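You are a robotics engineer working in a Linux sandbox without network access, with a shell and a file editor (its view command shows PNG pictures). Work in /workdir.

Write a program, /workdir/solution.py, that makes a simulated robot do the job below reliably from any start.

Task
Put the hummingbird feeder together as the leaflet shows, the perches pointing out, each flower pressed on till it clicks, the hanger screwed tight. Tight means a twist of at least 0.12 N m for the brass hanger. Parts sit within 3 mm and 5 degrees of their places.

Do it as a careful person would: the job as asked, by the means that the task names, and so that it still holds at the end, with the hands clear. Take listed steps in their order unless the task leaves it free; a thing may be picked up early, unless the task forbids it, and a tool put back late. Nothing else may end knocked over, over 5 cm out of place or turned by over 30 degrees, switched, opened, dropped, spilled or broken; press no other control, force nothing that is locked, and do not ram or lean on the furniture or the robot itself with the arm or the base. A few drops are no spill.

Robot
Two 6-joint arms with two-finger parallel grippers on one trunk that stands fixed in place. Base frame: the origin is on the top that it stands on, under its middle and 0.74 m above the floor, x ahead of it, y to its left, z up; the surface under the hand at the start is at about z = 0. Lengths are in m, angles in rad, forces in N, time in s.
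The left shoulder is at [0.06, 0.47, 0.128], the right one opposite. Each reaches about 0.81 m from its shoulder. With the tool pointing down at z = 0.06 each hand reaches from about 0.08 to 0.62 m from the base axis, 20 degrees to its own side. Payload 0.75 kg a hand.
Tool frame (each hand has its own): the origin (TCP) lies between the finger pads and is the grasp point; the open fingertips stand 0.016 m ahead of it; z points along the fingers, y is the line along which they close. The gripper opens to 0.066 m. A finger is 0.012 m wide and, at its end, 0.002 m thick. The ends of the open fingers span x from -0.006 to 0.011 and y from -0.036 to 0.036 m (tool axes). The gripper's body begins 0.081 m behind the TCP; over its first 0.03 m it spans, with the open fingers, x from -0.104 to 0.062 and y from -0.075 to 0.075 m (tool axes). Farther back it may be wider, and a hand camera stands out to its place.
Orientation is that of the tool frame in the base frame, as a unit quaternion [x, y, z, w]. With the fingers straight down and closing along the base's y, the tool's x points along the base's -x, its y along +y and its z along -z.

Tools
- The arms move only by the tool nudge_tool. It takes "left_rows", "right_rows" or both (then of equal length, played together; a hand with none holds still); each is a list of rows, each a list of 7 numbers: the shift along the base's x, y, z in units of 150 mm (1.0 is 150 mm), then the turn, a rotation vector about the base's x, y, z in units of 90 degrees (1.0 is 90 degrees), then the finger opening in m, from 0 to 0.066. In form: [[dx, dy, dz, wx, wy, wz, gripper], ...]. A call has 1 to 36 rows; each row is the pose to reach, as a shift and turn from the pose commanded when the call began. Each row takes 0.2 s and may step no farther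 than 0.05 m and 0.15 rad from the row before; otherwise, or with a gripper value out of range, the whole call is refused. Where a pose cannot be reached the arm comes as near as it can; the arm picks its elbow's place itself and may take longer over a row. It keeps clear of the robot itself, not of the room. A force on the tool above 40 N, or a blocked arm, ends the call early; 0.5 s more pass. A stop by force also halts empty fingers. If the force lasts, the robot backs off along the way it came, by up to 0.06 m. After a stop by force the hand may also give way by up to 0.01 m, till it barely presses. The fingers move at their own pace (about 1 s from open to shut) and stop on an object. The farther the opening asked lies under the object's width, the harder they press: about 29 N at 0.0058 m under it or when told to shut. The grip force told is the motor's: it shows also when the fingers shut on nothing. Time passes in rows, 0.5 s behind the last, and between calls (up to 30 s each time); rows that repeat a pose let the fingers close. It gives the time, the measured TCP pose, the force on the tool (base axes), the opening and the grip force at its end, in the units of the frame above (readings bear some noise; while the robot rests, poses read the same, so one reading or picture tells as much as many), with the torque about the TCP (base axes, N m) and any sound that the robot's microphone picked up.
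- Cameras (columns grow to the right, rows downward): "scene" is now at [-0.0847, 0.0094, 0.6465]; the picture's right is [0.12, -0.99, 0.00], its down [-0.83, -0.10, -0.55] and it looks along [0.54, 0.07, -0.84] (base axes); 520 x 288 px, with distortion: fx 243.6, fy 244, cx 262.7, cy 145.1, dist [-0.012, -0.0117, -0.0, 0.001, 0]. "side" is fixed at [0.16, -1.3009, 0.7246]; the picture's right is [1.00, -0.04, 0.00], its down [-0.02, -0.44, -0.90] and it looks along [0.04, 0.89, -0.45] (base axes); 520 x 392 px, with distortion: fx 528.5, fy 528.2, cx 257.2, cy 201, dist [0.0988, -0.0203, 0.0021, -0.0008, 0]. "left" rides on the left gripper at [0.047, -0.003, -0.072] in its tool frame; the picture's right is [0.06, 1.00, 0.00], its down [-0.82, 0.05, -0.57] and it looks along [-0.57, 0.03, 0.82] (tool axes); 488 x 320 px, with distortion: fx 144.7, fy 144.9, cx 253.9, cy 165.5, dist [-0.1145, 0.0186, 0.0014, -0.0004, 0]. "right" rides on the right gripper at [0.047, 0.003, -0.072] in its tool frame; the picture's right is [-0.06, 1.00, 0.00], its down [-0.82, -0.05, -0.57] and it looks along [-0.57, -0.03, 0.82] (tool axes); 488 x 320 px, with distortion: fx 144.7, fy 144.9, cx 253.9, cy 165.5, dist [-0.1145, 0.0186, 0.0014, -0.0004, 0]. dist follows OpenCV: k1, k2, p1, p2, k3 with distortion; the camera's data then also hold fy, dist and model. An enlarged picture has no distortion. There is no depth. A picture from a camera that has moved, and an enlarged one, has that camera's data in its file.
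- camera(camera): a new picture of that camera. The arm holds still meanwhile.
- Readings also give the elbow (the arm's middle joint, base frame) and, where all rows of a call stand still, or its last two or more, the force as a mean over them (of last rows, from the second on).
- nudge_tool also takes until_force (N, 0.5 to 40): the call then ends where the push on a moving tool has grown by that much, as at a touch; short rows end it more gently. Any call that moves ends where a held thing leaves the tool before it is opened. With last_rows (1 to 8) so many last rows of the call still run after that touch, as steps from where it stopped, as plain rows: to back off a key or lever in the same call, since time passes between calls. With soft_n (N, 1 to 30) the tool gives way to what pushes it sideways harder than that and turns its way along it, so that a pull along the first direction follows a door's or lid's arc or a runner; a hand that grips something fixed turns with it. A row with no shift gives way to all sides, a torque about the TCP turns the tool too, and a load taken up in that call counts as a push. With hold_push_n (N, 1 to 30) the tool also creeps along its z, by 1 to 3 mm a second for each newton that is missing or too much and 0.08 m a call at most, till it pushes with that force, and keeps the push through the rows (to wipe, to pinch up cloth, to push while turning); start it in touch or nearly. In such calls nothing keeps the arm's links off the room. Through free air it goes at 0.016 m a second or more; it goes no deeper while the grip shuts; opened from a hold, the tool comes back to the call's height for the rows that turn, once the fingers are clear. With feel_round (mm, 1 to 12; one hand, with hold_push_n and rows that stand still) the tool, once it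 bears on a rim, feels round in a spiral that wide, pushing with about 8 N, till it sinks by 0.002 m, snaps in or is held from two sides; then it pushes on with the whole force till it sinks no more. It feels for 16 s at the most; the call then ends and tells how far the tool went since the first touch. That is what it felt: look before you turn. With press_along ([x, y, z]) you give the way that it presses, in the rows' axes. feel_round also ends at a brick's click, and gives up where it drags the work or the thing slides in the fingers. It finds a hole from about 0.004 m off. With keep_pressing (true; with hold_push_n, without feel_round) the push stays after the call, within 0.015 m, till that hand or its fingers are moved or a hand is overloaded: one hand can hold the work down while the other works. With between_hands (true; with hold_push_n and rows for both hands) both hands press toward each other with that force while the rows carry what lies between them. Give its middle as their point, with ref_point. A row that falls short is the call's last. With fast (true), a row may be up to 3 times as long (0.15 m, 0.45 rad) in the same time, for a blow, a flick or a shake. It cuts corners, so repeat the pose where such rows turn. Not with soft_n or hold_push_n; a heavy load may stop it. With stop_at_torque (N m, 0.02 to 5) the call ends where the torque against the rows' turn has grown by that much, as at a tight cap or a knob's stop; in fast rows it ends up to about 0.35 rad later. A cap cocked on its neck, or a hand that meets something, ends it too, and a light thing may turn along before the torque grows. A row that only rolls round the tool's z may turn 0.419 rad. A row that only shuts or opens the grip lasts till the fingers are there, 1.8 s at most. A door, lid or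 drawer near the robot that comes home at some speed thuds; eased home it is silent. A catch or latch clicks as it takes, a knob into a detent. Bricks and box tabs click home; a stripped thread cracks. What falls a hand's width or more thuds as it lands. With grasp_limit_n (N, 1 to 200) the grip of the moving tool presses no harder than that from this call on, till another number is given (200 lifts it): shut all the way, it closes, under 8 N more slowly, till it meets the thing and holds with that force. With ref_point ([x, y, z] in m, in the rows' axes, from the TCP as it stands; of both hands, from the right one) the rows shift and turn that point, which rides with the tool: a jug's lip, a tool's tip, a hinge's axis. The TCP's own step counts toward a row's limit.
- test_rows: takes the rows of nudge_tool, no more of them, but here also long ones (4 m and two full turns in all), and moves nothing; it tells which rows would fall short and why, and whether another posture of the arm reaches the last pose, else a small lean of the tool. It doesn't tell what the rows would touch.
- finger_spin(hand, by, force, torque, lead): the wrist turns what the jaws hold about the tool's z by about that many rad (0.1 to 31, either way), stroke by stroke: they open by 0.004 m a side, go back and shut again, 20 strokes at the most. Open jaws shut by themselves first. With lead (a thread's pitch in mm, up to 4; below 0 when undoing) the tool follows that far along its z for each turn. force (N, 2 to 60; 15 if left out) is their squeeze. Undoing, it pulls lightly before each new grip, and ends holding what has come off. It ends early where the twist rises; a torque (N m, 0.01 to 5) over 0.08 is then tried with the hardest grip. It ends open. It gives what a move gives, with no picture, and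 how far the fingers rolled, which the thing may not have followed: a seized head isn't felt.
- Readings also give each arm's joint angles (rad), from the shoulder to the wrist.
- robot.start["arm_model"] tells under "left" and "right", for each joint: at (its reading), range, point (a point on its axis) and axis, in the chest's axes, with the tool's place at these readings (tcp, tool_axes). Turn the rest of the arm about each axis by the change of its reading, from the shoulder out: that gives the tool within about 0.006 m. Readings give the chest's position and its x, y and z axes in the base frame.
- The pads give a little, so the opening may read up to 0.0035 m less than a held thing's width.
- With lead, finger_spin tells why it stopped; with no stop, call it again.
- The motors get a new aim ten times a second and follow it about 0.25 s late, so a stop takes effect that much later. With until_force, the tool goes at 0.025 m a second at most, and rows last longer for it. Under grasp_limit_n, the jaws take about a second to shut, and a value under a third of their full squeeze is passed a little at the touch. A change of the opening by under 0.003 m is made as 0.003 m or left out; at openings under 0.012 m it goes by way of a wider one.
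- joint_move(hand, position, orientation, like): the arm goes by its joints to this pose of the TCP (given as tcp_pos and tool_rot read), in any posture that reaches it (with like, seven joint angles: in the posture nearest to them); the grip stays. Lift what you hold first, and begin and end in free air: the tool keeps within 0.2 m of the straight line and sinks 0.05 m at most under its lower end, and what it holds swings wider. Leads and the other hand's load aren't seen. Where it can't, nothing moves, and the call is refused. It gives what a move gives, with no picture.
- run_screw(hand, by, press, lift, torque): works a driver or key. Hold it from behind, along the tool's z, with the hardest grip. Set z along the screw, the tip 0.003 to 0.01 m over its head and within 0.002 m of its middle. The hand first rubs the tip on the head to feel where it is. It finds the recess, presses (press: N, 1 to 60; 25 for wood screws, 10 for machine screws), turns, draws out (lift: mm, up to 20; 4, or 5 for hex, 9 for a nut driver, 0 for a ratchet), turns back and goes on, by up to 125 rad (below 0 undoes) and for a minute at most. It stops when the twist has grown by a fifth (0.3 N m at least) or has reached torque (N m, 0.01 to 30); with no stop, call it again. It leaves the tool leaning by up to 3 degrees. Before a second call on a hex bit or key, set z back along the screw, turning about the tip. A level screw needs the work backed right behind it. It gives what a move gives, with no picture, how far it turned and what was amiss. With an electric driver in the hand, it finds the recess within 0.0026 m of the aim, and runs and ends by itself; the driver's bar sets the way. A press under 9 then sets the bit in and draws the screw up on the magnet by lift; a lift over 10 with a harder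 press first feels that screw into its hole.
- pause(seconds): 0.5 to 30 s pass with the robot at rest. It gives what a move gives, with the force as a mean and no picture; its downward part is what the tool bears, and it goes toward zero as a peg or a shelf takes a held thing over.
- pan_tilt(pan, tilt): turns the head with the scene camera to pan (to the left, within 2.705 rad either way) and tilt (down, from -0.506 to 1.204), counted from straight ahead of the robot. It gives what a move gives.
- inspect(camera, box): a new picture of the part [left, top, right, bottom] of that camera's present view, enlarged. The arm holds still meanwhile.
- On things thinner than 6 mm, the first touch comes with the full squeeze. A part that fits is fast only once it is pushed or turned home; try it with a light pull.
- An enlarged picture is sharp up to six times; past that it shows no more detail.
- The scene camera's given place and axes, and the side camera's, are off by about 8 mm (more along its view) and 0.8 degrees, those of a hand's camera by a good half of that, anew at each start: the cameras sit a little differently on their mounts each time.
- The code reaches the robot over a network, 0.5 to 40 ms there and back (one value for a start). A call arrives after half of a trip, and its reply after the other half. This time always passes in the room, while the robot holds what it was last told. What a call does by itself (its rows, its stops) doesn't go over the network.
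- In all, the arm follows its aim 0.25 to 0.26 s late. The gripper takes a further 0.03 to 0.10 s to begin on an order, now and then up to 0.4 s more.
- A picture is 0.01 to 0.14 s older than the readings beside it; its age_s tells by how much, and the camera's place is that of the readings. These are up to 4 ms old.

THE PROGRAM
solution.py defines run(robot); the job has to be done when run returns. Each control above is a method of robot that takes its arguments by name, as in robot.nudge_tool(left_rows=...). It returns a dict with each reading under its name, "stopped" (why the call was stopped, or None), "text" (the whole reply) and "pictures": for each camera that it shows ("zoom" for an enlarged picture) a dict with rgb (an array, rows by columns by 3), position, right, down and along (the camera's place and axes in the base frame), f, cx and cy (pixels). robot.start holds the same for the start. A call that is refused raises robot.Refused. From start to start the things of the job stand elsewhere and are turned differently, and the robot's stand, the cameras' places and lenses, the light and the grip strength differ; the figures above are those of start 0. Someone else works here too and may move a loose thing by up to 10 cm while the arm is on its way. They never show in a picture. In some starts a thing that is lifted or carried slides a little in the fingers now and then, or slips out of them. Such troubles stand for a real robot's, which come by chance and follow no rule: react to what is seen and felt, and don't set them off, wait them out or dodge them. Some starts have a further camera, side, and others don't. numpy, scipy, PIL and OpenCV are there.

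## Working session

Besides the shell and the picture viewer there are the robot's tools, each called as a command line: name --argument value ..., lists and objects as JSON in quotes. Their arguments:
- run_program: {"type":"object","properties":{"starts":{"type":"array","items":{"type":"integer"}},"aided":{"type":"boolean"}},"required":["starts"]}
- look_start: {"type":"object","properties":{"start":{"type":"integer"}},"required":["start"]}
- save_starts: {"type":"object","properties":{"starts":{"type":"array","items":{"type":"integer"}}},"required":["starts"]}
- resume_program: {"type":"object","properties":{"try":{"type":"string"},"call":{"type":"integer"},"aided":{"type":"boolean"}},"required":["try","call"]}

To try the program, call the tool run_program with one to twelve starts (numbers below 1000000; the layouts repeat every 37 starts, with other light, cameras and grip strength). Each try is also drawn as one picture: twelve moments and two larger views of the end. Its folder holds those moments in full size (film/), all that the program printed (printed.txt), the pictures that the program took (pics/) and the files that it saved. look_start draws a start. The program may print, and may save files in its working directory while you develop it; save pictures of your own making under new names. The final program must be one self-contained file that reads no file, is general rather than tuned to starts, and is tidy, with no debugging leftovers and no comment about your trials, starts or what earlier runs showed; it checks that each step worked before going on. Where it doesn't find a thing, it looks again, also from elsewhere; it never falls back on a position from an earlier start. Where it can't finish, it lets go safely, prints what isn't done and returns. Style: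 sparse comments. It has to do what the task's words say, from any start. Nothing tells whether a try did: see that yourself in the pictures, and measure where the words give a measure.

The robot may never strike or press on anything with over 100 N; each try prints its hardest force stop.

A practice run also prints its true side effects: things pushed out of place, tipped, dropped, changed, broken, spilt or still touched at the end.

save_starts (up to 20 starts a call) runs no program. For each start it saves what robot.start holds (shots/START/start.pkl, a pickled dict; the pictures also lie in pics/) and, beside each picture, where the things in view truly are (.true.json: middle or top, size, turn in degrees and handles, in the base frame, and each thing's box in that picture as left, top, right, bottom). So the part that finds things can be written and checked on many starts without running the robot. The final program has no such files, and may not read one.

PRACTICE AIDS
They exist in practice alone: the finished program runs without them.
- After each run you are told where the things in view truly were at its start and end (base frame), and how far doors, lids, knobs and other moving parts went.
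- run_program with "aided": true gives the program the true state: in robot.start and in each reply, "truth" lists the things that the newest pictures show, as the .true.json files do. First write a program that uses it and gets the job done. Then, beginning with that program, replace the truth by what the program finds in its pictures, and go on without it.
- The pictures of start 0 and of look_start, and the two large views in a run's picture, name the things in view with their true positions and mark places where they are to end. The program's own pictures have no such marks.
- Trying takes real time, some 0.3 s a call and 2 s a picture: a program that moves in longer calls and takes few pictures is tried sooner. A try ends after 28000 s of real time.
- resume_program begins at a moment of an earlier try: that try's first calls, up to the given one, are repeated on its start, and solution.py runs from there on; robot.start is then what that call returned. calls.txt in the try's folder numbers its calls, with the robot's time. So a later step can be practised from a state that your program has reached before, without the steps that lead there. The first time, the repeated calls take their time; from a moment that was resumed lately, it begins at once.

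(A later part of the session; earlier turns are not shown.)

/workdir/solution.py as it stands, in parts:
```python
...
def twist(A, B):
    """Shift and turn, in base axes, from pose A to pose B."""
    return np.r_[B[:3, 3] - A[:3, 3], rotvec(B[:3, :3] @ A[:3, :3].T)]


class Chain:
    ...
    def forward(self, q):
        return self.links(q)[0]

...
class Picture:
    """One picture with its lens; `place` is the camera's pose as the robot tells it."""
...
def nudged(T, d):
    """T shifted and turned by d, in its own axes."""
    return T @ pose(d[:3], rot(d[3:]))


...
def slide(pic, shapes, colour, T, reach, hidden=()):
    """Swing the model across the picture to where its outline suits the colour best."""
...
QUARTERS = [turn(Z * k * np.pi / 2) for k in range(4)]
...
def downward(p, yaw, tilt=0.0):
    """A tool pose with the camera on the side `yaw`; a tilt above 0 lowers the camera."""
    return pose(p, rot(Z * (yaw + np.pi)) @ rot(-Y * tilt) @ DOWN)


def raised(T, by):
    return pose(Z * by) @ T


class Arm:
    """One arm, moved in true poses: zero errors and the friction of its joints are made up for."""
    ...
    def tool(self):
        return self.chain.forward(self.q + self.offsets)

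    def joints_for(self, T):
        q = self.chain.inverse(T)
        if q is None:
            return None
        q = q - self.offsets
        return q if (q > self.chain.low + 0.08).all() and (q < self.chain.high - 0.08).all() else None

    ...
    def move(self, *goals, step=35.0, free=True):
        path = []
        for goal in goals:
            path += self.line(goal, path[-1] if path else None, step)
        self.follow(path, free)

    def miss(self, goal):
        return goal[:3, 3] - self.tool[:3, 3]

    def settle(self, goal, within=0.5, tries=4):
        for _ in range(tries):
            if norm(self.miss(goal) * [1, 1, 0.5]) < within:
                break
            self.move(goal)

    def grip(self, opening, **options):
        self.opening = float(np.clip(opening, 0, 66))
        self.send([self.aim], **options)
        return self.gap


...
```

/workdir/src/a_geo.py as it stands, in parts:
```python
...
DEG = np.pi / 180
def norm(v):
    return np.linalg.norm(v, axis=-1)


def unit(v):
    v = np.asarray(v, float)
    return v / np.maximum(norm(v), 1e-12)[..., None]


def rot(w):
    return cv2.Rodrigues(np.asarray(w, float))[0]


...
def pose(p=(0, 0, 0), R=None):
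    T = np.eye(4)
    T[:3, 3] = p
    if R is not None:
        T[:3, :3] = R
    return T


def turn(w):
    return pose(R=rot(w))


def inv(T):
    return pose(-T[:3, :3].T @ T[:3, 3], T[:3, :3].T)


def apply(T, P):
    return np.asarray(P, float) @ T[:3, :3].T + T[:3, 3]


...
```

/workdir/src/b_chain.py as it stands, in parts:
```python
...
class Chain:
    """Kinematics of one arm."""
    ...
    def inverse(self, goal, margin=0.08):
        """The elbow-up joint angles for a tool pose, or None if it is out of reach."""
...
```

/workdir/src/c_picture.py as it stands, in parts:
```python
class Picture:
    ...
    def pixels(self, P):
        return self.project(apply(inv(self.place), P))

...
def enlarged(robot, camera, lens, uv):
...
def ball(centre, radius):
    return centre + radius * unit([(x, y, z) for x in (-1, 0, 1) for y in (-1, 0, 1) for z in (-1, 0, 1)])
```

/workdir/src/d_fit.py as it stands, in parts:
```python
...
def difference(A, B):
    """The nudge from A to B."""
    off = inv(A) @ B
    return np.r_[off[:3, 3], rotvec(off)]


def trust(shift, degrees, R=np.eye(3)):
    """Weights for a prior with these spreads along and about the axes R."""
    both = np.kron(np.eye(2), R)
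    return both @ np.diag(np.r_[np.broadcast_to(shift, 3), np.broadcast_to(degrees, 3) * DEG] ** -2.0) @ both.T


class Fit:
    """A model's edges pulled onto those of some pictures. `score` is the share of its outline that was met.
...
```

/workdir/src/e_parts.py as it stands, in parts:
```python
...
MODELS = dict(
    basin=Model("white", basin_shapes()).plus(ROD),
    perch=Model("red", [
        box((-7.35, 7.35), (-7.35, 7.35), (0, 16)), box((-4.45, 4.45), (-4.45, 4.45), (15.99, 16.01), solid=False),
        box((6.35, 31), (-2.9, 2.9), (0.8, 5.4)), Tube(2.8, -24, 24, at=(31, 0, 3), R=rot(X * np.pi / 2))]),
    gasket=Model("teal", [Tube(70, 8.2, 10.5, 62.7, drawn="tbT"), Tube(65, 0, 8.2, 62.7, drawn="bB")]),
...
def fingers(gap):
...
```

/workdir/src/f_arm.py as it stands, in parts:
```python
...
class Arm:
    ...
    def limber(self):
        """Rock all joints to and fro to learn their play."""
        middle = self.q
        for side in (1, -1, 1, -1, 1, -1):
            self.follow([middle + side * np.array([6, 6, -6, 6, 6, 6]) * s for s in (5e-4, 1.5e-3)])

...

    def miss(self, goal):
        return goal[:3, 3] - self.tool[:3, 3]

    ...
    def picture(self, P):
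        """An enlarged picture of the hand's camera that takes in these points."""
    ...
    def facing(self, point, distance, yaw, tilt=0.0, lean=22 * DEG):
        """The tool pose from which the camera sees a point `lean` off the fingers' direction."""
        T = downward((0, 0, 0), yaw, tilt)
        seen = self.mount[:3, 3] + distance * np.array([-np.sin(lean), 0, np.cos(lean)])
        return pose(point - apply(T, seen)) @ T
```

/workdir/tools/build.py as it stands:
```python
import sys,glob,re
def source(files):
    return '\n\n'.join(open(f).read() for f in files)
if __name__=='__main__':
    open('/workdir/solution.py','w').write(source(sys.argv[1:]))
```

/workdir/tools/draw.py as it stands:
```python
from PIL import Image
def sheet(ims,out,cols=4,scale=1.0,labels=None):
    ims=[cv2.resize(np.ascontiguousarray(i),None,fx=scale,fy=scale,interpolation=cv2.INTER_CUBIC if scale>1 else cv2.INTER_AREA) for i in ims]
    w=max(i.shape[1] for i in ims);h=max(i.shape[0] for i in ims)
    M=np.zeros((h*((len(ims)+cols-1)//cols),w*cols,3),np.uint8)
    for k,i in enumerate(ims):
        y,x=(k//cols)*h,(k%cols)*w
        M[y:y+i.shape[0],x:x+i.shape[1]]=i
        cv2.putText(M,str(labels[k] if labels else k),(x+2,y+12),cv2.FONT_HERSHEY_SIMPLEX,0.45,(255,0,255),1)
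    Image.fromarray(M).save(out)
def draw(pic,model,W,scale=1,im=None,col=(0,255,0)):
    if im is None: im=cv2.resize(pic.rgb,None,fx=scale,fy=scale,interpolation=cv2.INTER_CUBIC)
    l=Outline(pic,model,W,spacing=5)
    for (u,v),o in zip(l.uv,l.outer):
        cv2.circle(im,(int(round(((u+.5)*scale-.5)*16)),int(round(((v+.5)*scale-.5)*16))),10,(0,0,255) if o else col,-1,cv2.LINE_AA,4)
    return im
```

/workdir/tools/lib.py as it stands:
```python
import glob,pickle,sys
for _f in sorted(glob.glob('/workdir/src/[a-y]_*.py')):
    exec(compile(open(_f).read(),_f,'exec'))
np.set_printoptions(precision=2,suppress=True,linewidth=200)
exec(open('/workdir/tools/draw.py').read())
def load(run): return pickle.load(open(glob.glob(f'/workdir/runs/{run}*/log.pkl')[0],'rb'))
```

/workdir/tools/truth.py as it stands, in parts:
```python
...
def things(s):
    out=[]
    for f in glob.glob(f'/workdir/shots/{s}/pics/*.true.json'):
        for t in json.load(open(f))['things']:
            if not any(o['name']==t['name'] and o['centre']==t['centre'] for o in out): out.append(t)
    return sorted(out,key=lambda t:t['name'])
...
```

```bash
cd /workdir && cat > src/g_calibrate.py <<'E'
def mount_from_fingers(arm, pics):
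    """Where the camera sits on the hand, from the fingers in these pictures."""
    seen = [copy.copy(pic) for pic in pics]
    for pic in seen:
        pic.place, pic.hidden = np.eye(4), []
    model, told = fingers(arm.gap), inv(arm.told_mount)
    starts = [slide(seen[0], model, nudged(told, [0, 0, dz, 0, 0, 0]), seen[0].f / 12)[0] for dz in (-4, 0, 4)]
    best = max((Fit(seen, model, W, 12, trust(5, 0.4), told) for W in starts + [inv(arm.mount)]), key=lambda f: f.score)
    if best.score > 0.5:
        arm.mount = inv(best.W)
    return best.score > 0.5


def solve_offsets(arm, sights, guess):
    """Zero errors of the joints, and the basin's pose, from how the camera saw the basin in several postures."""
    def basin(x):
        return pose([x[6], x[7], 0]) @ guess @ turn(Z * x[8] * DEG)

    def misfit(x):
        out = [x[:6] / 3, x[6:] / [10, 10, 3]]
        for q, seen, root in sights:
            camera = arm.chain.forward(q + x[:6] * DEG) @ arm.mount
            out.append(root @ difference(seen, inv(camera) @ basin(x)))
        return np.concatenate(out)

    x = least_squares(misfit, np.r_[arm.offsets / DEG, 0, 0, 0], loss="soft_l1", f_scale=2).x
    arm.offsets = x[:6] * DEG
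    return basin(x), np.median(norm(misfit(x)[9:].reshape(-1, 6)))


def whitening(fit):
    spread = np.linalg.inv(fit.weights + trust(50, 20)) * 4 + np.linalg.inv(trust(0.3, 0.12))
    return np.linalg.cholesky(np.linalg.inv(spread)).T


def calibrate(arm, guess):
    model, pics, sights, basin = MODELS["basin"], [], [], guess
    toward = guess[:3, 3] - arm.chain.points[0]
    home = np.arctan2(toward[1], toward[0]) + np.pi
    views = ((300, 0, 0), (240, 0, 22), (240, 50, -22), (235, 100, 0), (330, 40, 0), (240, -30, -22), (235, -90, 15))
    for distance, yaw, tilt in views:
        T = arm.facing(apply(basin, [0, 0, 20]), distance, home + yaw * DEG, tilt * DEG, 26 * DEG)
        if arm.joints_for(T) is None:
            continue
        arm.move(T)
        tips = apply(arm.tool, [(x, y, z) for x in (-5, 20) for y in (-48, 48) for z in (15, -10)])
        pic = arm.picture(np.vstack([ball(apply(basin, [0, 0, 20]), 105 if sights else 150), tips]))
        pics.append(pic)
        if len(pics) in (1, 3):
            mount_from_fingers(arm, pics)
        pic.place = pic.tool @ arm.mount
        W = slide(pic, model, basin, pic.f * (0.05 if sights else 0.2))[0]
        starts = [W @ turn(Z * a * DEG) for a in ((0, -5, 5) if len(sights) < 3 else (0,))]
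        fit = max((Fit([pic], model, Fit([pic], model, S, 16, trust(20, 3)).W, 6, trust(20, 3)) for S in starts),
                  key=lambda f: f.score)
        if fit.score > 0.6:
            sights.append((pic.q, inv(pic.place) @ fit.W, whitening(fit)))
            basin, misfit = solve_offsets(arm, sights, guess)
        print(arm.hand, round(fit.score, 2), arm.offsets / DEG, basin[:3, 3], misfit)
    mount_from_fingers(arm, pics)
    basin, misfit = solve_offsets(arm, sights, guess)
    arm.limber()
    print(arm.hand, arm.offsets / DEG, basin[:3, 3], misfit, difference(arm.told_mount, arm.mount) / np.r_[1, 1, 1, DEG, DEG, DEG], arm.play * 1000)
    return basin
E
sed -i '1,4d' src/a_geo.py && sed -i '1i import copy\n\nimport cv2\nimport numpy as np\nfrom scipy.optimize import least_squares\nfrom scipy.spatial import ConvexHull\nfrom scipy.spatial.transform import Rotation' src/a_geo.py
cat > tools/dev.py <<'E'
import pickle, time, os, glob, io, sys
np.set_printoptions(precision=2,suppress=True,linewidth=200)
exec(open('/workdir/tools/draw.py').read())
class Spy:
    def __init__(s,robot): s.r=robot; s.start=robot.start; s.Refused=robot.Refused; s.n=0; s.t=robot.start['t']; s.last=robot.start
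    def __getattr__(s,k):
        f=getattr(s.r,k)
        def call(**kw):
            r=f(**kw); s.n+=1
            if 't' in r: s.t=r['t']; s.last=r
            for line in r['text'].split('\n'):
                if not line.startswith(('left','right','t:','chest','head','picture','zoom','scene')) and line.strip() and k not in('inspect','camera'): print('   >>',k,line[:400])
            return r
        return call
class _P(pickle.Pickler):
    def persistent_id(s,o):
        if isinstance(o,Spy): return 'robot'
        if isinstance(o,type) and o.__name__ in globals() and globals()[o.__name__] is o and o.__module__==Spy.__module__: return o.__name__
class _U(pickle.Unpickler):
    def persistent_load(s,k): return SPY if k=='robot' else globals()[k]
def checkpoint(state,name):
    os.makedirs('/workdir/scratch/ck',exist_ok=True)
    r=SPY.pause(seconds=0.5)
    _P(open('/workdir/scratch/ck/%.1f_%s.pkl'%(SPY.t,'_'.join(map(str,r['left_tcp_pos']))),'wb')).dump((state,name,SPY.n))
    print('CHECKPOINT',name,'call',SPY.n,'t',SPY.t)
def restore():
    if SPY.start['t']==0: return None,None
    state,name,SPY.n=_U(open('/workdir/scratch/ck/%.1f_%s.pkl'%(SPY.t,'_'.join(map(str,SPY.start['left_tcp_pos']))),'rb')).load()
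    return state,name
NSHOW=[0]
def show(pic,tag,*fits):
    os.makedirs('dbg',exist_ok=True); im=pic.rgb.copy()
    for model,W in fits: draw(pic,model,W,1,im)
    NSHOW[0]+=1; Image.fromarray(im).save('dbg/%03d_%s.png'%(NSHOW[0],tag))
def spy(robot):
    global SPY
    SPY=Spy(robot); return SPY
E
cat > tools/dbg.py <<'E'
import sys,glob
from PIL import Image, ImageDraw
run=sys.argv[1]; a,b=(int(v) for v in sys.argv[2].split('-')); cols=int(sys.argv[3]) if len(sys.argv)>3 else 4; scale=float(sys.argv[4]) if len(sys.argv)>4 else 0.8
fs=[f for f in sorted(glob.glob(f'/workdir/runs/{run}*/dbg/*.png')) if a<=int(f.split('/')[-1][:3])<=b and (len(sys.argv)<6 or sys.argv[5] in f)]
w,h=int(490*scale),int(322*scale)
M=Image.new('RGB',(w*cols,h*((len(fs)+cols-1)//cols))); d=ImageDraw.Draw(M)
for k,f in enumerate(fs):
    i=Image.open(f); s=min(w/i.width,h/i.height); M.paste(i.resize((int(i.width*s),int(i.height*s)),Image.LANCZOS),((k%cols)*w,(k//cols)*h)); d.text(((k%cols)*w+2,(k//cols)*h+2),f.split('/')[-1][:-4],fill=(255,0,255))
M.save('/workdir/scratch/a.png'); print(len(fs))
E
cat > scratch/exp.py <<'E'
def park(arm):
    s=1 if arm.hand=='left' else -1
    T=arm.tool; arm.move(raised(T,max(0,180-T[2,3])),downward([270,s*560,230],np.pi))
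def look(arm,kind,W,rad,tag,prior,reach=14,slid=0.06,model=None,hidden=(),c=(0,0,10)):
    model=model or MODELS[kind]
    pic=arm.picture(ball(apply(W,c),rad)); pic.hidden+=list(hidden)
    if slid: W=slide(pic,model,W,pic.f*slid)[0]
    f=Fit([pic],model,W,reach,prior); show(pic,tag,(model,f.W))
    print(tag,'score %.2f inner %.2f share %.2f'%(f.score,f.inner,f.share),f.W[:3,3],'axis',f.W[:3,2]/DEG*[1,1,0],'yaw %.1f'%(np.arctan2(f.W[1,0],f.W[0,0])/DEG))
    return f.W
def yaw_of(W): return np.arctan2(W[1,0],W[0,0])
def inhand(arm,kind,H,rad,tag,c=(0,0,10),prior=None):
    pic=arm.picture(ball(apply(arm.tool@H,c),rad))
    f=Fit([pic],MODELS[kind],pic.tool@H,14,trust(3,4) if prior is None else prior); show(pic,tag,(MODELS[kind],f.W))
    H2=inv(pic.tool)@f.W; d=twist(H,H2); print(tag,'score %.2f inner %.2f'%(f.score,f.inner),'gap',arm.gap,'moved (tool axes)',d[:3],d[3:]/DEG)
    return H2
def side_shot(P,r,tag):
    lens=Picture(STATE['side']); pic=enlarged(SPY,'side',lens,lens.pixels(ball(np.array(P),r))); show(pic,tag)
def run(robot):
    global STATE
    robot=spy(robot); STATE,name=restore()
    if STATE is None:
        L,R=Arm(robot,'left'),Arm(robot,'right'); park(R)
        STATE=dict(L=L,R=R,side=robot.start['pictures']['side'])
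        STATE['B']=calibrate(L,pose([206,60,0],rot(Z*5*DEG))); park(L)
        STATE['BR']=calibrate(R,pose([206,60,0],rot(Z*5*DEG))); park(R)
        checkpoint(STATE,'calibrated')
    L=STATE['L']; B=STATE['B']
    for k,(c,yaw) in enumerate([([268,243,18],90),([188,275,18],-79)]):
        W=pose(c,rot(Z*yaw*DEG))@pose([-13.5,0,-8])
        G=downward([2.5,0,5+15.3],np.pi)
        L.opening=28; L.move(raised(L.tool,max(0,140-L.tool[2,3])),raised(W@G,110),raised(W@G,40))
        W=look(L,'perch',W,40,'pre',trust(10,3),c=(13,0,8))
        L.move(raised(W@G,14)); L.settle(raised(W@G,14),0.8); L.move(W@G,step=5); print('miss',L.miss(W@G))
        L.grip(0); print('gap',L.gap,L.reply['left_finger_force']); H=inv(L.tool)@W
        L.move(raised(L.tool,20),step=10)
        H=inhand(L,'perch',H,18,'held')
        seat=QUARTERS[k+0]@pose([83,0,7.5])
        T=B@seat@inv(H)
        L.move(raised(L.tool,80),raised(T,110),raised(T,45))
        H=inhand(L,'perch',H,18,'held')
        B=look(L,'basin',B,95,'basin',trust(5,0.3),hidden=[(MODELS['perch'],L.tool@H)],slid=0)
        T=B@seat@inv(H); L.move(raised(T,17)); L.settle(raised(T,17),0.5,6); print('miss',L.miss(raised(T,17)))
        B2=look(L,'basin',B,70,'basin',trust(5,0.3),hidden=[(MODELS['perch'],L.tool@H)],slid=0,c=apply(seat,[-25,0,0]))
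        side_shot(apply(B@seat,[0,0,15]),30,'side')
        for z in (14,12,10,6,2,-1,-3):
            L.move(raised(T,z),free=False,step=2); print(z,-L.miss(T),L.force)
        H=inhand(L,'perch',H,18,'held')
        B2=look(L,'basin',B,70,'basin',trust(5,0.3),hidden=[(MODELS['perch'],L.tool@H)],slid=0,c=apply(seat,[-25,0,0]))
        print('perch in basin',difference(B2@seat,L.tool@H)/np.r_[1,1,1,DEG,DEG,DEG])
        L.grip(22); L.move(raised(L.tool,45),step=15,free=False)
        B=look(L,'basin',B,95,'basin',trust(5,0.3),slid=0)
        W=look(L,'perch',B@seat,40,'after',trust(10,3),c=(13,0,8),slid=0)
        print('perch in basin',difference(B@seat,W)/np.r_[1,1,1,DEG,DEG,DEG])
    STATE['B']=B; checkpoint(STATE,'two')
E
cat > tools/b.sh <<'E'
cd /workdir && python3 tools/build.py src/[a-y]_*.py tools/dev.py "$@" && python3 -m py_compile solution.py && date
E
sh tools/b.sh scratch/exp.py
```

```text
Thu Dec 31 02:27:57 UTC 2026
```

run_program --starts '[0]'

```text
start 0: the program crashed; ended at 57 s after 37 calls; force stops 0; side effects: none; picture: runs/008_start0/film.png
truly, at the start (base frame, m): nectar basin middle [0.201, 0.066, 0.047], turned 49.0 degrees; feeder perch middle [0.188, 0.275, 0.018], turned -79.0 degrees; feeder perch middle [0.157, 0.366, 0.013], turned -83.0 degrees; feeder perch middle [0.268, 0.243, 0.018], turned 90.0 degrees; feeder perch middle [0.219, 0.363, 0.018], turned 8.0 degrees; basin gasket middle [0.391, 0.264, 0.015], turned -90.0 degrees; feeder cover middle [0.394, -0.262, 0.027], turned 5.0 degrees; bee guard middle [0.347, -0.094, 0.023], turned -14.0 degrees; bee guard middle [0.409, -0.082, 0.013], turned -71.0 degrees; bee guard middle [0.283, -0.195, 0.023], turned -50.0 degrees; bee guard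 middle [0.283, -0.297, 0.023], turned 88.0 degrees; ant moat middle [0.355, 0.382, 0.023], turned -90.0 degrees; feeder flower middle [0.157, -0.08, 0.011], turned 173.0 degrees; feeder flower middle [0.135, -0.159, 0.011], turned -98.0 degrees; feeder flower middle [0.15, -0.263, 0.014], turned -83.0 degrees; feeder flower middle [0.184, -0.343, 0.014], turned 8.0 degrees
truly, at the end (base frame, m): nectar basin middle [0.201, 0.066, 0.047], turned 49.0 degrees; feeder perch middle [0.188, 0.275, 0.018], turned -79.0 degrees; feeder perch middle [0.157, 0.366, 0.013], turned -83.0 degrees; feeder perch middle [0.268, 0.243, 0.018], turned 90.0 degrees; feeder perch middle [0.219, 0.363, 0.018], turned 8.0 degrees; basin gasket middle [0.391, 0.264, 0.015], turned -90.0 degrees; feeder cover middle [0.394, -0.262, 0.027], turned 5.0 degrees; bee guard middle [0.347, -0.094, 0.023], turned -14.0 degrees; bee guard middle [0.409, -0.082, 0.013], turned -71.0 degrees; bee guard middle [0.283, -0.195, 0.023], turned -50.0 degrees; bee guard middle [0.283, -0.297, 0.023], turned 88.0 degrees; ant moat middle [0.355, 0.382, 0.023], turned -90.0 degrees; feeder flower middle [0.157, -0.08, 0.011], turned 173.0 degrees; feeder flower middle [0.135, -0.159, 0.011], turned -98.0 degrees; feeder flower middle [0.15, -0.263, 0.014], turned -83.0 degrees; feeder flower middle [0.184, -0.343, 0.014], turned 8.0 degrees
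left 0.98 [-0.37  1.78 -2.11 -1.07  2.49  1.33] [203.94  70.84   0.  ] 0.6817734384877159
left 0.96 [-0.44 -0.29  0.84 -0.78  0.07  1.73] [203.08  70.38   0.  ] 2.4310325092472156
left 1.0 [-0.3  -0.07  0.62 -0.8   0.05  2.11] [203.24  69.15   0.  ] 1.4622283447925655
left 0.99 [-0.29 -0.09  0.64 -0.82  0.05  2.13] [203.25  69.21   0.  ] 1.0978857089354208
left 0.99 [-0.32 -0.04  0.57 -0.78  0.09  2.08] [203.27  69.05   0.  ] 0.873941048942094
left 0.99 [-0.35  0.05  0.45 -0.78  0.17  1.97] [203.47  68.78   0.  ] 0.8812351684782224
left 0.98 [-0.36  0.12  0.36 -0.77  0.22  1.94] [203.5   68.64   0.  ] 1.0228466533768774
left [-0.35  0.13  0.36 -0.76  0.22  1.98] [203.45  68.6    0.  ] 1.020966847369461 [-0.25  2.31  4.26  0.06  0.25  0.19] [ 5.89 11.74  8.17  2.91  2.57  3.05]
right 0.99 [ 0.56  0.46  0.06 -4.54 -0.92  1.12] [208.19  59.97   0.  ] 0.24187472555081097
right 0.99 [ 0.71  0.1   0.65 -4.28 -1.21  2.54] [206.9   59.77   0.  ] 0.6151121537442136
right 1.0 [ 0.79  0.16  0.66 -4.31 -1.37  2.84] [206.86  60.45   0.  ] 1.2174439698977348
right 0.98 [ 1.28 -0.11  0.91 -4.73 -1.28  4.1 ] [206.39  59.66   0.  ] 3.8549620283847688
right [ 1.28 -0.11  0.91 -4.73 -1.28  4.09] [206.39  59.64   0.  ] 3.8439695833465737 [ 1.5   2.94 -2.4  -0.11 -0.01  0.23] [ 4.4  17.45 17.61  3.56  8.63  5.62]
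Traceback (most recent call last):
  File "solution.py", line 825, in run
    STATE['BR']=calibrate(R,pose([206,60,0],rot(Z*5*DEG))); park(R)
                                                            ~~~~^^^
  File "solution.py", line 802, in park
    T=arm.tool; arm.move(raised(T,max(0,180-T[2,3])),downward([270,s*560,230],np.pi))
                ~~~~~~~~^^^^^^^^^^^^^^^^^^^^^^^^^^^^^^^^^^^^^^^^^^^^^^^^^^^^^^^^^^^^^
  File "solution.py", line 656, in move
    path += self.line(goal, path[-1] if path else None, step)
            ~~~~~~~~~^^^^^^^^^^^^^^^^^^^^^^^^^^^^^^^^^^^^^^^^
  File "solution.py", line 639, in line
    raise Trouble(f"the {self.hand} arm cannot reach {goal[:3, 3].round()}")
<run_path>.Trouble: the right arm cannot reach [118.  78. 180.]
```

```bash
cd /workdir && cat > scratch/t5.py <<'E'
exec(open('/workdir/tools/lib.py').read())
sys.path.insert(0,'tools'); from truth import things
for s in range(20):
    S=pickle.load(open(f'shots/{s}/start.pkl','rb')); T=things(s); out=[]
    sh={h:Chain(S,h).points[0] for h in('left','right')}
    g=lambda n:[np.array(t['centre'])*1000 for t in T if n in t['name']]
    b=g('nectar')[0]; r=lambda p,h:norm((p-sh[h])[:2])
    print(s,'basin',b[:2].round(),[t['yaw'] for t in T if 'nectar' in t['name']],'rL %.0f rR %.0f'%(r(b,'left'),r(b,'right')),'gasket',g('gasket')[0][:2].round(),sh['left'].round(),
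      ' '.join('%s L%.0f-%.0f R%.0f-%.0f'%(n,min(r(p,'left') for p in g(n)),max(r(p,'left') for p in g(n)),min(r(p,'right') for p in g(n)),max(r(p,'right') for p in g(n))) for n in('perch','guard','flower')))
C=Chain(S,'left')
print(C.points,C.low,C.high)
for tilt in (0,10,20,30,-20,-40):
    print(tilt,end=': ')
    for z in (20,60,100,140,180,250):
        ok=[r for r in range(60,760,5) if C.inverse(downward([60+r,470,z],np.pi,tilt*DEG)) is not None]
        print(z,(ok[0],ok[-1]),end=' ')
    print()
E
python3 scratch/t5.py
```

```text
0 basin [201.  66.] [49.0] rL 428 rR 554 gasket [391. 264.] [ 60. 470.  80.] perch L142-308 R743-848 guard L633-799 R282-522 flower L559-822 R178-402
1 basin [256.  94.] [124.0] rL 424 rR 597 gasket [391. 314.] [ 60. 470.  80.] perch L159-273 R788-943 guard L597-724 R394-559 flower L488-783 R228-454
2 basin [226.  91.] [-85.0] rL 414 rR 585 gasket [391. 314.] [ 60. 470.  80.] perch L141-252 R757-934 guard L542-663 R430-568 flower L475-740 R259-470
3 basin [250.   0.] [-47.0] rL 507 rR 507 gasket [391. 214.] [ 60. 470.  80.] perch L156-339 R676-824 guard L662-881 R284-436 flower L644-864 R137-340
4 basin [293.  32.] [55.0] rL 496 rR 553 gasket [391. 264.] [ 60. 470.  80.] perch L150-347 R670-828 guard L628-776 R340-545 flower L579-812 R142-372
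5 basin [326.  -6.] [7.0] rL 545 rR 535 gasket [391. 214.] [ 60. 470.  80.] perch L189-342 R672-836 guard L663-691 R352-476 flower L569-834 R144-380
6 basin [313. -25.] [149.0] rL 556 rR 512 gasket [391. 214.] [ 60. 470.  80.] perch L181-390 R622-849 guard L696-733 R347-437 flower L650-836 R175-309
7 basin [215.  97.] [46.0] rL 404 rR 588 gasket [391. 314.] [ 60. 470.  80.] perch L159-217 R757-928 guard L581-791 R319-582 flower L566-773 R221-385
8 basin [303.  28.] [167.0] rL 504 rR 554 gasket [391. 264.] [ 60. 470.  80.] perch L177-307 R725-881 guard L644-837 R264-489 flower L550-801 R150-406
9 basin [349. 120.] [-139.0] rL 454 rR 657 gasket [391. 314.] [ 60. 470.  80.] perch L146-410 R774-994 guard L596-767 R319-539 flower L442-736 R225-538
10 basin [279.  20.] [-95.0] rL 500 rR 537 gasket [391. 264.] [ 60. 470.  80.] perch L191-270 R739-861 guard L620-815 R307-536 flower L502-743 R207-455
11 basin [312.   2.] [175.0] rL 531 rR 535 gasket [391. 214.] [ 60. 470.  80.] perch L189-346 R668-838 guard L629-856 R275-455 flower L593-751 R215-350
12 basin [299. -12.] [-79.0] rL 538 rR 517 gasket [391. 214.] [ 60. 470.  80.] perch L222-396 R629-774 guard L674-827 R266-467 flower L623-811 R156-329
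13 basin [314. 118.] [156.0] rL 434 rR 640 gasket [391. 314.] [ 60. 470.  80.] perch L148-259 R774-918 guard L564-741 R305-553 flower L468-692 R256-487
14 basin [210.  25.] [159.0] rL 470 rR 517 gasket [391. 214.] [ 60. 470.  80.] perch L181-347 R659-801 guard L676-854 R270-496 flower L614-826 R141-385
15 basin [240.  69.] [97.0] rL 439 rR 568 gasket [391. 264.] [ 60. 470.  80.] perch L153-333 R757-905 guard L651-829 R306-490 flower L542-779 R186-432
16 basin [291.   3.] [171.0] rL 521 rR 526 gasket [391. 214.] [ 60. 470.  80.] perch L167-347 R695-838 guard L661-773 R283-457 flower L661-858 R148-295
17 basin [244.   8.] [85.0] rL 497 rR 512 gasket [391. 214.] [ 60. 470.  80.] perch L177-397 R628-836 guard L632-928 R238-482 flower L605-814 R149-397
18 basin [312.  44.] [42.0] rL 495 rR 572 gasket [391. 264.] [ 60. 470.  80.] perch L151-308 R725-830 guard L588-682 R452-493 flower L511-739 R218-453
19 basin [304.  41.] [-131.0] rL 494 rR 566 gasket [391. 264.] [ 60. 470.  80.] perch L263-338 R670-907 guard L615-690 R355-471 flower L495-713 R235-449
[[ 60.2 470.1  79.9]
 [ 60.2 470.1 127.9]
 [187.2 289.3 339.4]
 [296.2 134.  402.6]
 [350.7  56.3 434.2]
 [349.3  58.3 329.5]] [-3.05 -1.82  0.03 -3.05 -1.83 -3.05] [3.05 1.22 3.11 3.05 2.2  3.05]
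0: 20 (60, 595) 60 (60, 590) 100 (60, 580) 140 (60, 565) 180 (60, 550) 250 (60, 510) 
10: 20 (70, 630) 60 (60, 625) 100 (60, 615) 140 (60, 600) 180 (60, 585) 250 (60, 545) 
20: 20 (120, 665) 60 (70, 660) 100 (70, 650) 140 (70, 640) 180 (70, 620) 250 (70, 585) 
30: 20 (170, 695) 60 (100, 695) 100 (100, 685) 140 (100, 675) 180 (100, 660) 250 (100, 625) 
-20: 20 (60, 525) 60 (60, 525) 100 (60, 510) 140 (60, 495) 180 (60, 470) 250 (60, 400) 
-40: 20 (60, 460) 60 (60, 445) 100 (60, 420) 140 (60, 390) 180 (60, 340) Traceback (most recent call last):
  File "/workdir/scratch/t5.py", line 16, in <module>
    print(z,(ok[0],ok[-1]),end=' ')
             ~~^^^
IndexError: list index out of range
```

```bash
cd /workdir && python3 - <<'E'
s=open('/workdir/src/f_arm.py').read()
s=s.replace('''    def miss(self''','''    def within_reach(self, T):
        """T, leant toward the shoulder as far as it takes to reach its point."""
        axis = unit(np.cross(T[:3, 3] - self.chain.points[0], Z))
        for lean in range(0, 60, 5):
            leant = pose(T[:3, 3], rot(axis * lean * DEG) @ T[:3, :3])
            if self.joints_for(leant) is not None:
                return leant
        return T

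    def miss(self''')
open('/workdir/src/f_arm.py','w').write(s)
s=open('/workdir/src/g_calibrate.py').read()
s=s.replace('''        T = arm.facing(apply(basin, [0, 0, 20]), distance, home + yaw * DEG, tilt * DEG, 26 * DEG)
        if''','''        middle = apply(basin, [0, 0, 20])
        T = arm.facing(middle, distance, home + yaw * DEG, tilt * DEG, 26 * DEG)
        for _ in range(10):
            if arm.joints_for(T) is None:
                T = pose(middle) @ turn(unit(np.cross(toward, Z)) * 4 * DEG) @ pose(-middle) @ T
        if''')
open('/workdir/src/g_calibrate.py','w').write(s)
s=open('/workdir/scratch/exp.py').read()
s=s.replace("T=arm.tool; arm.move(raised(T,max(0,180-T[2,3])),downward([270,s*560,230],np.pi))","travel(arm,downward([270,s*560,200],np.pi),150)")
s=s.replace("def look(","""def travel(arm,T,h=130):
    a=arm.tool; arm.move(*([arm.within_reach(raised(a,h-a[2,3]))] if a[2,3]<h else []),*([arm.within_reach(raised(T,h-T[2,3]))] if T[2,3]<h else []),T)
def look(""")
s=s.replace("""rot(Z*5*DEG))); park(L)
        STATE['BR']=calibrate(R,pose([206,60,0],rot(Z*5*DEG))); park(R)""","""rot(Z*5*DEG)))
        B=STATE['B']; G=downward([2.5,0,38+15.3],np.pi); L.opening=36
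        travel(L,raised(B@G,70)); L.move(B@G,step=15); L.settle(B@G,0.8); print('gap',L.grip(0)); H=inv(L.tool)@B
        L.move(raised(L.tool,15),step=8); print('force',L.force)
        B=pose([215,12,0],rot(Z*45*DEG)); L.move(raised(B@inv(H),15),step=15); L.move(raised(B@inv(H),-1.5),step=4,free=False); L.grip(36)
        STATE['B']=B; travel(L,raised(L.tool,80)); park(L)
        STATE['BR']=calibrate(R,B); park(R)""")
s=s.replace("L.opening=28; L.move(raised(L.tool,max(0,140-L.tool[2,3])),raised(W@G,110),raised(W@G,40))","L.opening=28; travel(L,raised(W@G,40))")
s=s.replace("L.move(raised(L.tool,80),raised(T,110),raised(T,45))","travel(L,raised(T,45))")
open('/workdir/scratch/exp.py','w').write(s)
E
sh tools/b.sh scratch/exp.py
```

```text
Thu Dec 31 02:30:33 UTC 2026
```

run_program --starts '[0]'

```text
start 0: the program ran to its end; ended at 158 s after 128 calls; force stops 0; side effects: none; picture: runs/009_start0/film.png
truly, at the start (base frame, m): nectar basin middle [0.201, 0.066, 0.047], turned 49.0 degrees; feeder perch middle [0.188, 0.275, 0.018], turned -79.0 degrees; feeder perch middle [0.157, 0.366, 0.013], turned -83.0 degrees; feeder perch middle [0.268, 0.243, 0.018], turned 90.0 degrees; feeder perch middle [0.219, 0.363, 0.018], turned 8.0 degrees; basin gasket middle [0.391, 0.264, 0.015], turned -90.0 degrees; feeder cover middle [0.394, -0.262, 0.027], turned 5.0 degrees; bee guard middle [0.347, -0.094, 0.023], turned -14.0 degrees; bee guard middle [0.409, -0.082, 0.013], turned -71.0 degrees; bee guard middle [0.283, -0.195, 0.023], turned -50.0 degrees; bee guard middle [0.283, -0.297, 0.023], turned 88.0 degrees; ant moat middle [0.355, 0.382, 0.023], turned -90.0 degrees; feeder flower middle [0.157, -0.08, 0.011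], turned 173.0 degrees; feeder flower middle [0.135, -0.159, 0.011], turned -98.0 degrees; feeder flower middle [0.15, -0.263, 0.014], turned -83.0 degrees; feeder flower middle [0.184, -0.343, 0.014], turned 8.0 degrees
truly, at the end (base frame, m): nectar basin middle [0.212, 0.009, 0.047], turned 89.0 degrees; feeder perch middle [0.144, 0.079, 0.016], turned 135.0 degrees; feeder perch middle [0.157, 0.366, 0.013], turned -83.0 degrees; feeder perch middle [0.285, 0.078, 0.018], turned 34.0 degrees; feeder perch middle [0.219, 0.363, 0.018], turned 8.0 degrees; basin gasket middle [0.391, 0.264, 0.015], turned -90.0 degrees; feeder cover middle [0.394, -0.262, 0.027], turned 5.0 degrees; bee guard middle [0.347, -0.094, 0.023], turned -14.0 degrees; bee guard middle [0.409, -0.082, 0.013], turned -71.0 degrees; bee guard middle [0.283, -0.195, 0.023], turned -50.0 degrees; bee guard middle [0.283, -0.297, 0.023], turned 88.0 degrees; ant moat middle [0.355, 0.382, 0.023], turned -90.0 degrees; feeder flower middle [0.157, -0.08, 0.011], turned 173.0 degrees; feeder flower middle [0.135, -0.159, 0.011], turned -98.0 degrees; feeder flower middle [0.15, -0.263, 0.014], turned -83.0 degrees; feeder flower middle [0.184, -0.343, 0.014], turned 8.0 degrees
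 inner 0.50 gap 13.899999999999999 moved (tool axes) [-0.53  1.32 -0.07] [-7.69 -1.28 -2.95]
held score 0.46 inner 0.48 gap 13.899999999999999 moved (tool axes) [ 0.3   1.09 -0.95] [-4.24 -0.17  1.39]
basin score 1.00 inner 0.75 share 0.47 [212.95  12.63  -0.37] axis [ 0.26 -0.07  0.  ] yaw 45.0
miss [-0.25  0.37  0.33]
basin score 1.00 inner 0.66 share 0.33 [213.04  12.5   -0.03] axis [0.35 0.13 0.  ] yaw 45.1
14 [ 0.94 -1.17 16.76] [-0.9  4.3  1.9]
12 [ 0.85 -1.37 16.86] [0.3 0.4 7.8]
10 [ 0.84 -1.48 16.76] [-1.7  4.2 12.2]
6 [ 0.72 -1.58 16.84] [-2.2  3.  16.1]
2 [ 0.91 -1.99 16.53] [-5.   8.5 22.5]
-1 [ 1.02 -2.5  16.63] [-4.7  9.3 21.7]
-3 [ 1.39 -2.99 16.51] [-5.8 10.7 25.9]
held score 0.49 inner 0.42 gap 14.1 moved (tool axes) [ 0.21  0.21 -0.72] [-1.62 -0.28 -0.51]
basin score 1.00 inner 0.64 share 0.34 [212.96  12.57  -0.  ] axis [0.33 0.12 0.  ] yaw 44.9
perch in basin [-1.64 -3.12 17.25 -0.39  0.41  0.34]
basin score 0.93 inner 0.67 share 0.59 [213.01  12.68  -0.34] axis [0.42 0.04 0.  ] yaw 44.9
after score 0.22 inner 0.29 share 0.72 [273.36  71.    -1.  ] axis [2.89 3.31 0.  ] yaw 43.4
perch in basin [ 0.92 -1.35 -7.68 -0.62  4.05 -1.58]
pre score 0.87 inner 0.83 share 0.87 [184.84 290.52  10.02] axis [-0.21 -0.89  0.  ] yaw -79.0
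miss [ 0.83 -1.08  0.7 ]
gap 14.1 29.1
held score 0.71 inner 0.63 gap 14.1 moved (tool axes) [-0.96 -0.48  0.08] [ 0.71 -2.41  0.21]
held score 0.74 inner 0.70 gap 14.1 moved (tool axes) [-0.16  0.03  0.54] [ 0.14  0.97 -0.01]
basin score 0.96 inner 0.72 share 0.50 [213.01  11.84   0.12] axis [0.52 0.22 0.  ] yaw 44.9
miss [ 0.05 -0.04  0.56]
basin score 1.00 inner 0.73 share 0.35 [212.89  11.79   0.37] axis [0.47 0.27 0.  ] yaw 44.9
14 [-0.05 -0.36 15.04] [ 0.1 -0.4  2.3]
12 [-0.18  0.46 12.55] [-0.1 -1.4  2.2]
10 [-0.48  0.17 10.26] [-0.6  4.7  0.2]
6 [ 0.1  -0.41  6.37] [ 1.5 -0.9  2.4]
2 [-0.12  0.61  3.09] [-0.3 -2.1  1.8]
-1 [0.16 0.63 0.4 ] [-1.7  6.3  0.6]
-3 [0.25 0.33 0.39] [-0.6 -0.5 12.1]
held score 0.62 inner 0.65 gap 13.899999999999999 moved (tool axes) [ 0.96 -0.02 -1.4 ] [-0.52  0.47 -0.26]
basin score 1.00 inner 0.68 share 0.28 [213.51  11.62   0.43] axis [0.37 0.42 0.  ] yaw 44.6
perch in basin [-0.5   0.19  1.87  0.53  0.54  0.69]
basin score 0.90 inner 0.78 share 0.54 [213.92  11.61   0.01] axis [0.46 0.41 0.  ] yaw 44.6
after score 1.00 inner 0.85 share 0.82 [155.29  71.36   7.88] axis [0.44 0.59 0.  ] yaw 135.4
perch in basin [ 0.71 -0.09  0.32  0.11  0.14  0.84]
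CHECKPOINT two call 128 t 158.1
```

```bash
cd /workdir; head -32 runs/009_start0/printed.txt; python3 tools/dbg.py 009 1-20 4 1
```

```text
left 0.98 [-0.36  1.12 -0.91 -1.    0.67  1.24] [205.65  65.22   0.  ] 0.28333385225842755
left 0.97 [-0.47  0.01  0.49 -0.75  0.17  1.53] [203.63  69.03   0.  ] 0.8294803743660726
left 1.0 [-0.41  0.05  0.45 -0.79  0.16  1.68] [203.69  68.81   0.  ] 1.0575821222533213
left 0.99 [-0.38  0.02  0.49 -0.79  0.13  1.81] [203.62  68.73   0.  ] 0.9495439055408057
left 0.99 [-0.39  0.06  0.43 -0.75  0.19  1.81] [203.58  68.67   0.  ] 1.0716314044450528
left 1.0 [-0.38  0.07  0.42 -0.76  0.19  1.82] [203.6   68.69   0.  ] 0.9981196449642236
left 0.97 [-0.4   0.11  0.36 -0.73  0.24  1.87] [203.47  68.69   0.  ] 1.0928415605027304
left [-0.38  0.13  0.36 -0.72  0.25  1.99] [203.36  68.63   0.  ] 1.1569603504405281 [-0.22  2.31  4.26  0.06  0.23  0.18] [ 5.51 11.65  8.13  3.4   2.74  4.04]
gap 15.0
force [ 0.8 -0.3 -6.1]
right 0.99 [ 0.8   1.01 -0.61 -4.52 -1.12  1.49] [217.12   8.03   0.  ] 0.2630243459252428
right 0.95 [ 1.06  0.37  0.32 -4.31 -1.32  3.2 ] [214.87   5.67   0.  ] 0.5499429800475901
right 1.0 [ 1.13  0.53  0.08 -4.39 -1.16  3.41] [215.05   6.36   0.  ] 1.1428521721074751
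right 1.0 [ 1.16  0.5   0.1  -4.35 -1.15  3.65] [214.73   6.13   0.  ] 1.6131340874880618
right 0.97 [ 1.16  0.49  0.12 -4.33 -1.22  3.72] [214.7    6.36   0.  ] 1.7340148583555282
right 1.0 [ 1.23  0.52  0.05 -4.37 -1.16  3.94] [214.67   6.7    0.  ] 1.9279597124744212
right 0.99 [ 1.25  0.58  0.01 -4.33 -1.25  4.06] [214.8    7.47   0.  ] 2.559494044453429
right [ 1.26  0.58  0.01 -4.33 -1.25  4.1 ] [214.77   7.47   0.  ] 2.5268384844707126 [ 1.47  2.94 -2.37 -0.11  0.02  0.23] [ 2.7  13.84  9.63  4.01  3.34  4.7 ]
CHECKPOINT calibrated call 57 t 86.7
pre score 1.00 inner 0.82 share 0.87 [267.52 233.34   9.27] axis [0.16 0.25 0.  ] yaw 90.3
miss [ 1.51 -1.75  0.8 ]
gap 13.899999999999999 28.8
held score 0.45 inner 0.50 gap 13.899999999999999 moved (tool axes) [-0.53  1.32 -0.07] [-7.69 -1.28 -2.95]
held score 0.46 inner 0.48 gap 13.899999999999999 moved (tool axes) [ 0.3   1.09 -0.95] [-4.24 -0.17  1.39]
basin score 1.00 inner 0.75 share 0.47 [212.95  12.63  -0.37] axis [ 0.26 -0.07  0.  ] yaw 45.0
miss [-0.25  0.37  0.33]
basin score 1.00 inner 0.66 share 0.33 [213.04  12.5   -0.03] axis [0.35 0.13 0.  ] yaw 45.1
14 [ 0.94 -1.17 16.76] [-0.9  4.3  1.9]
12 [ 0.85 -1.37 16.86] [0.3 0.4 7.8]
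10 [ 0.84 -1.48 16.76] [-1.7  4.2 12.2]
6 [ 0.72 -1.58 16.84] [-2.2  3.  16.1]
2 [ 0.91 -1.99 16.53] [-5.   8.5 22.5]
20
```

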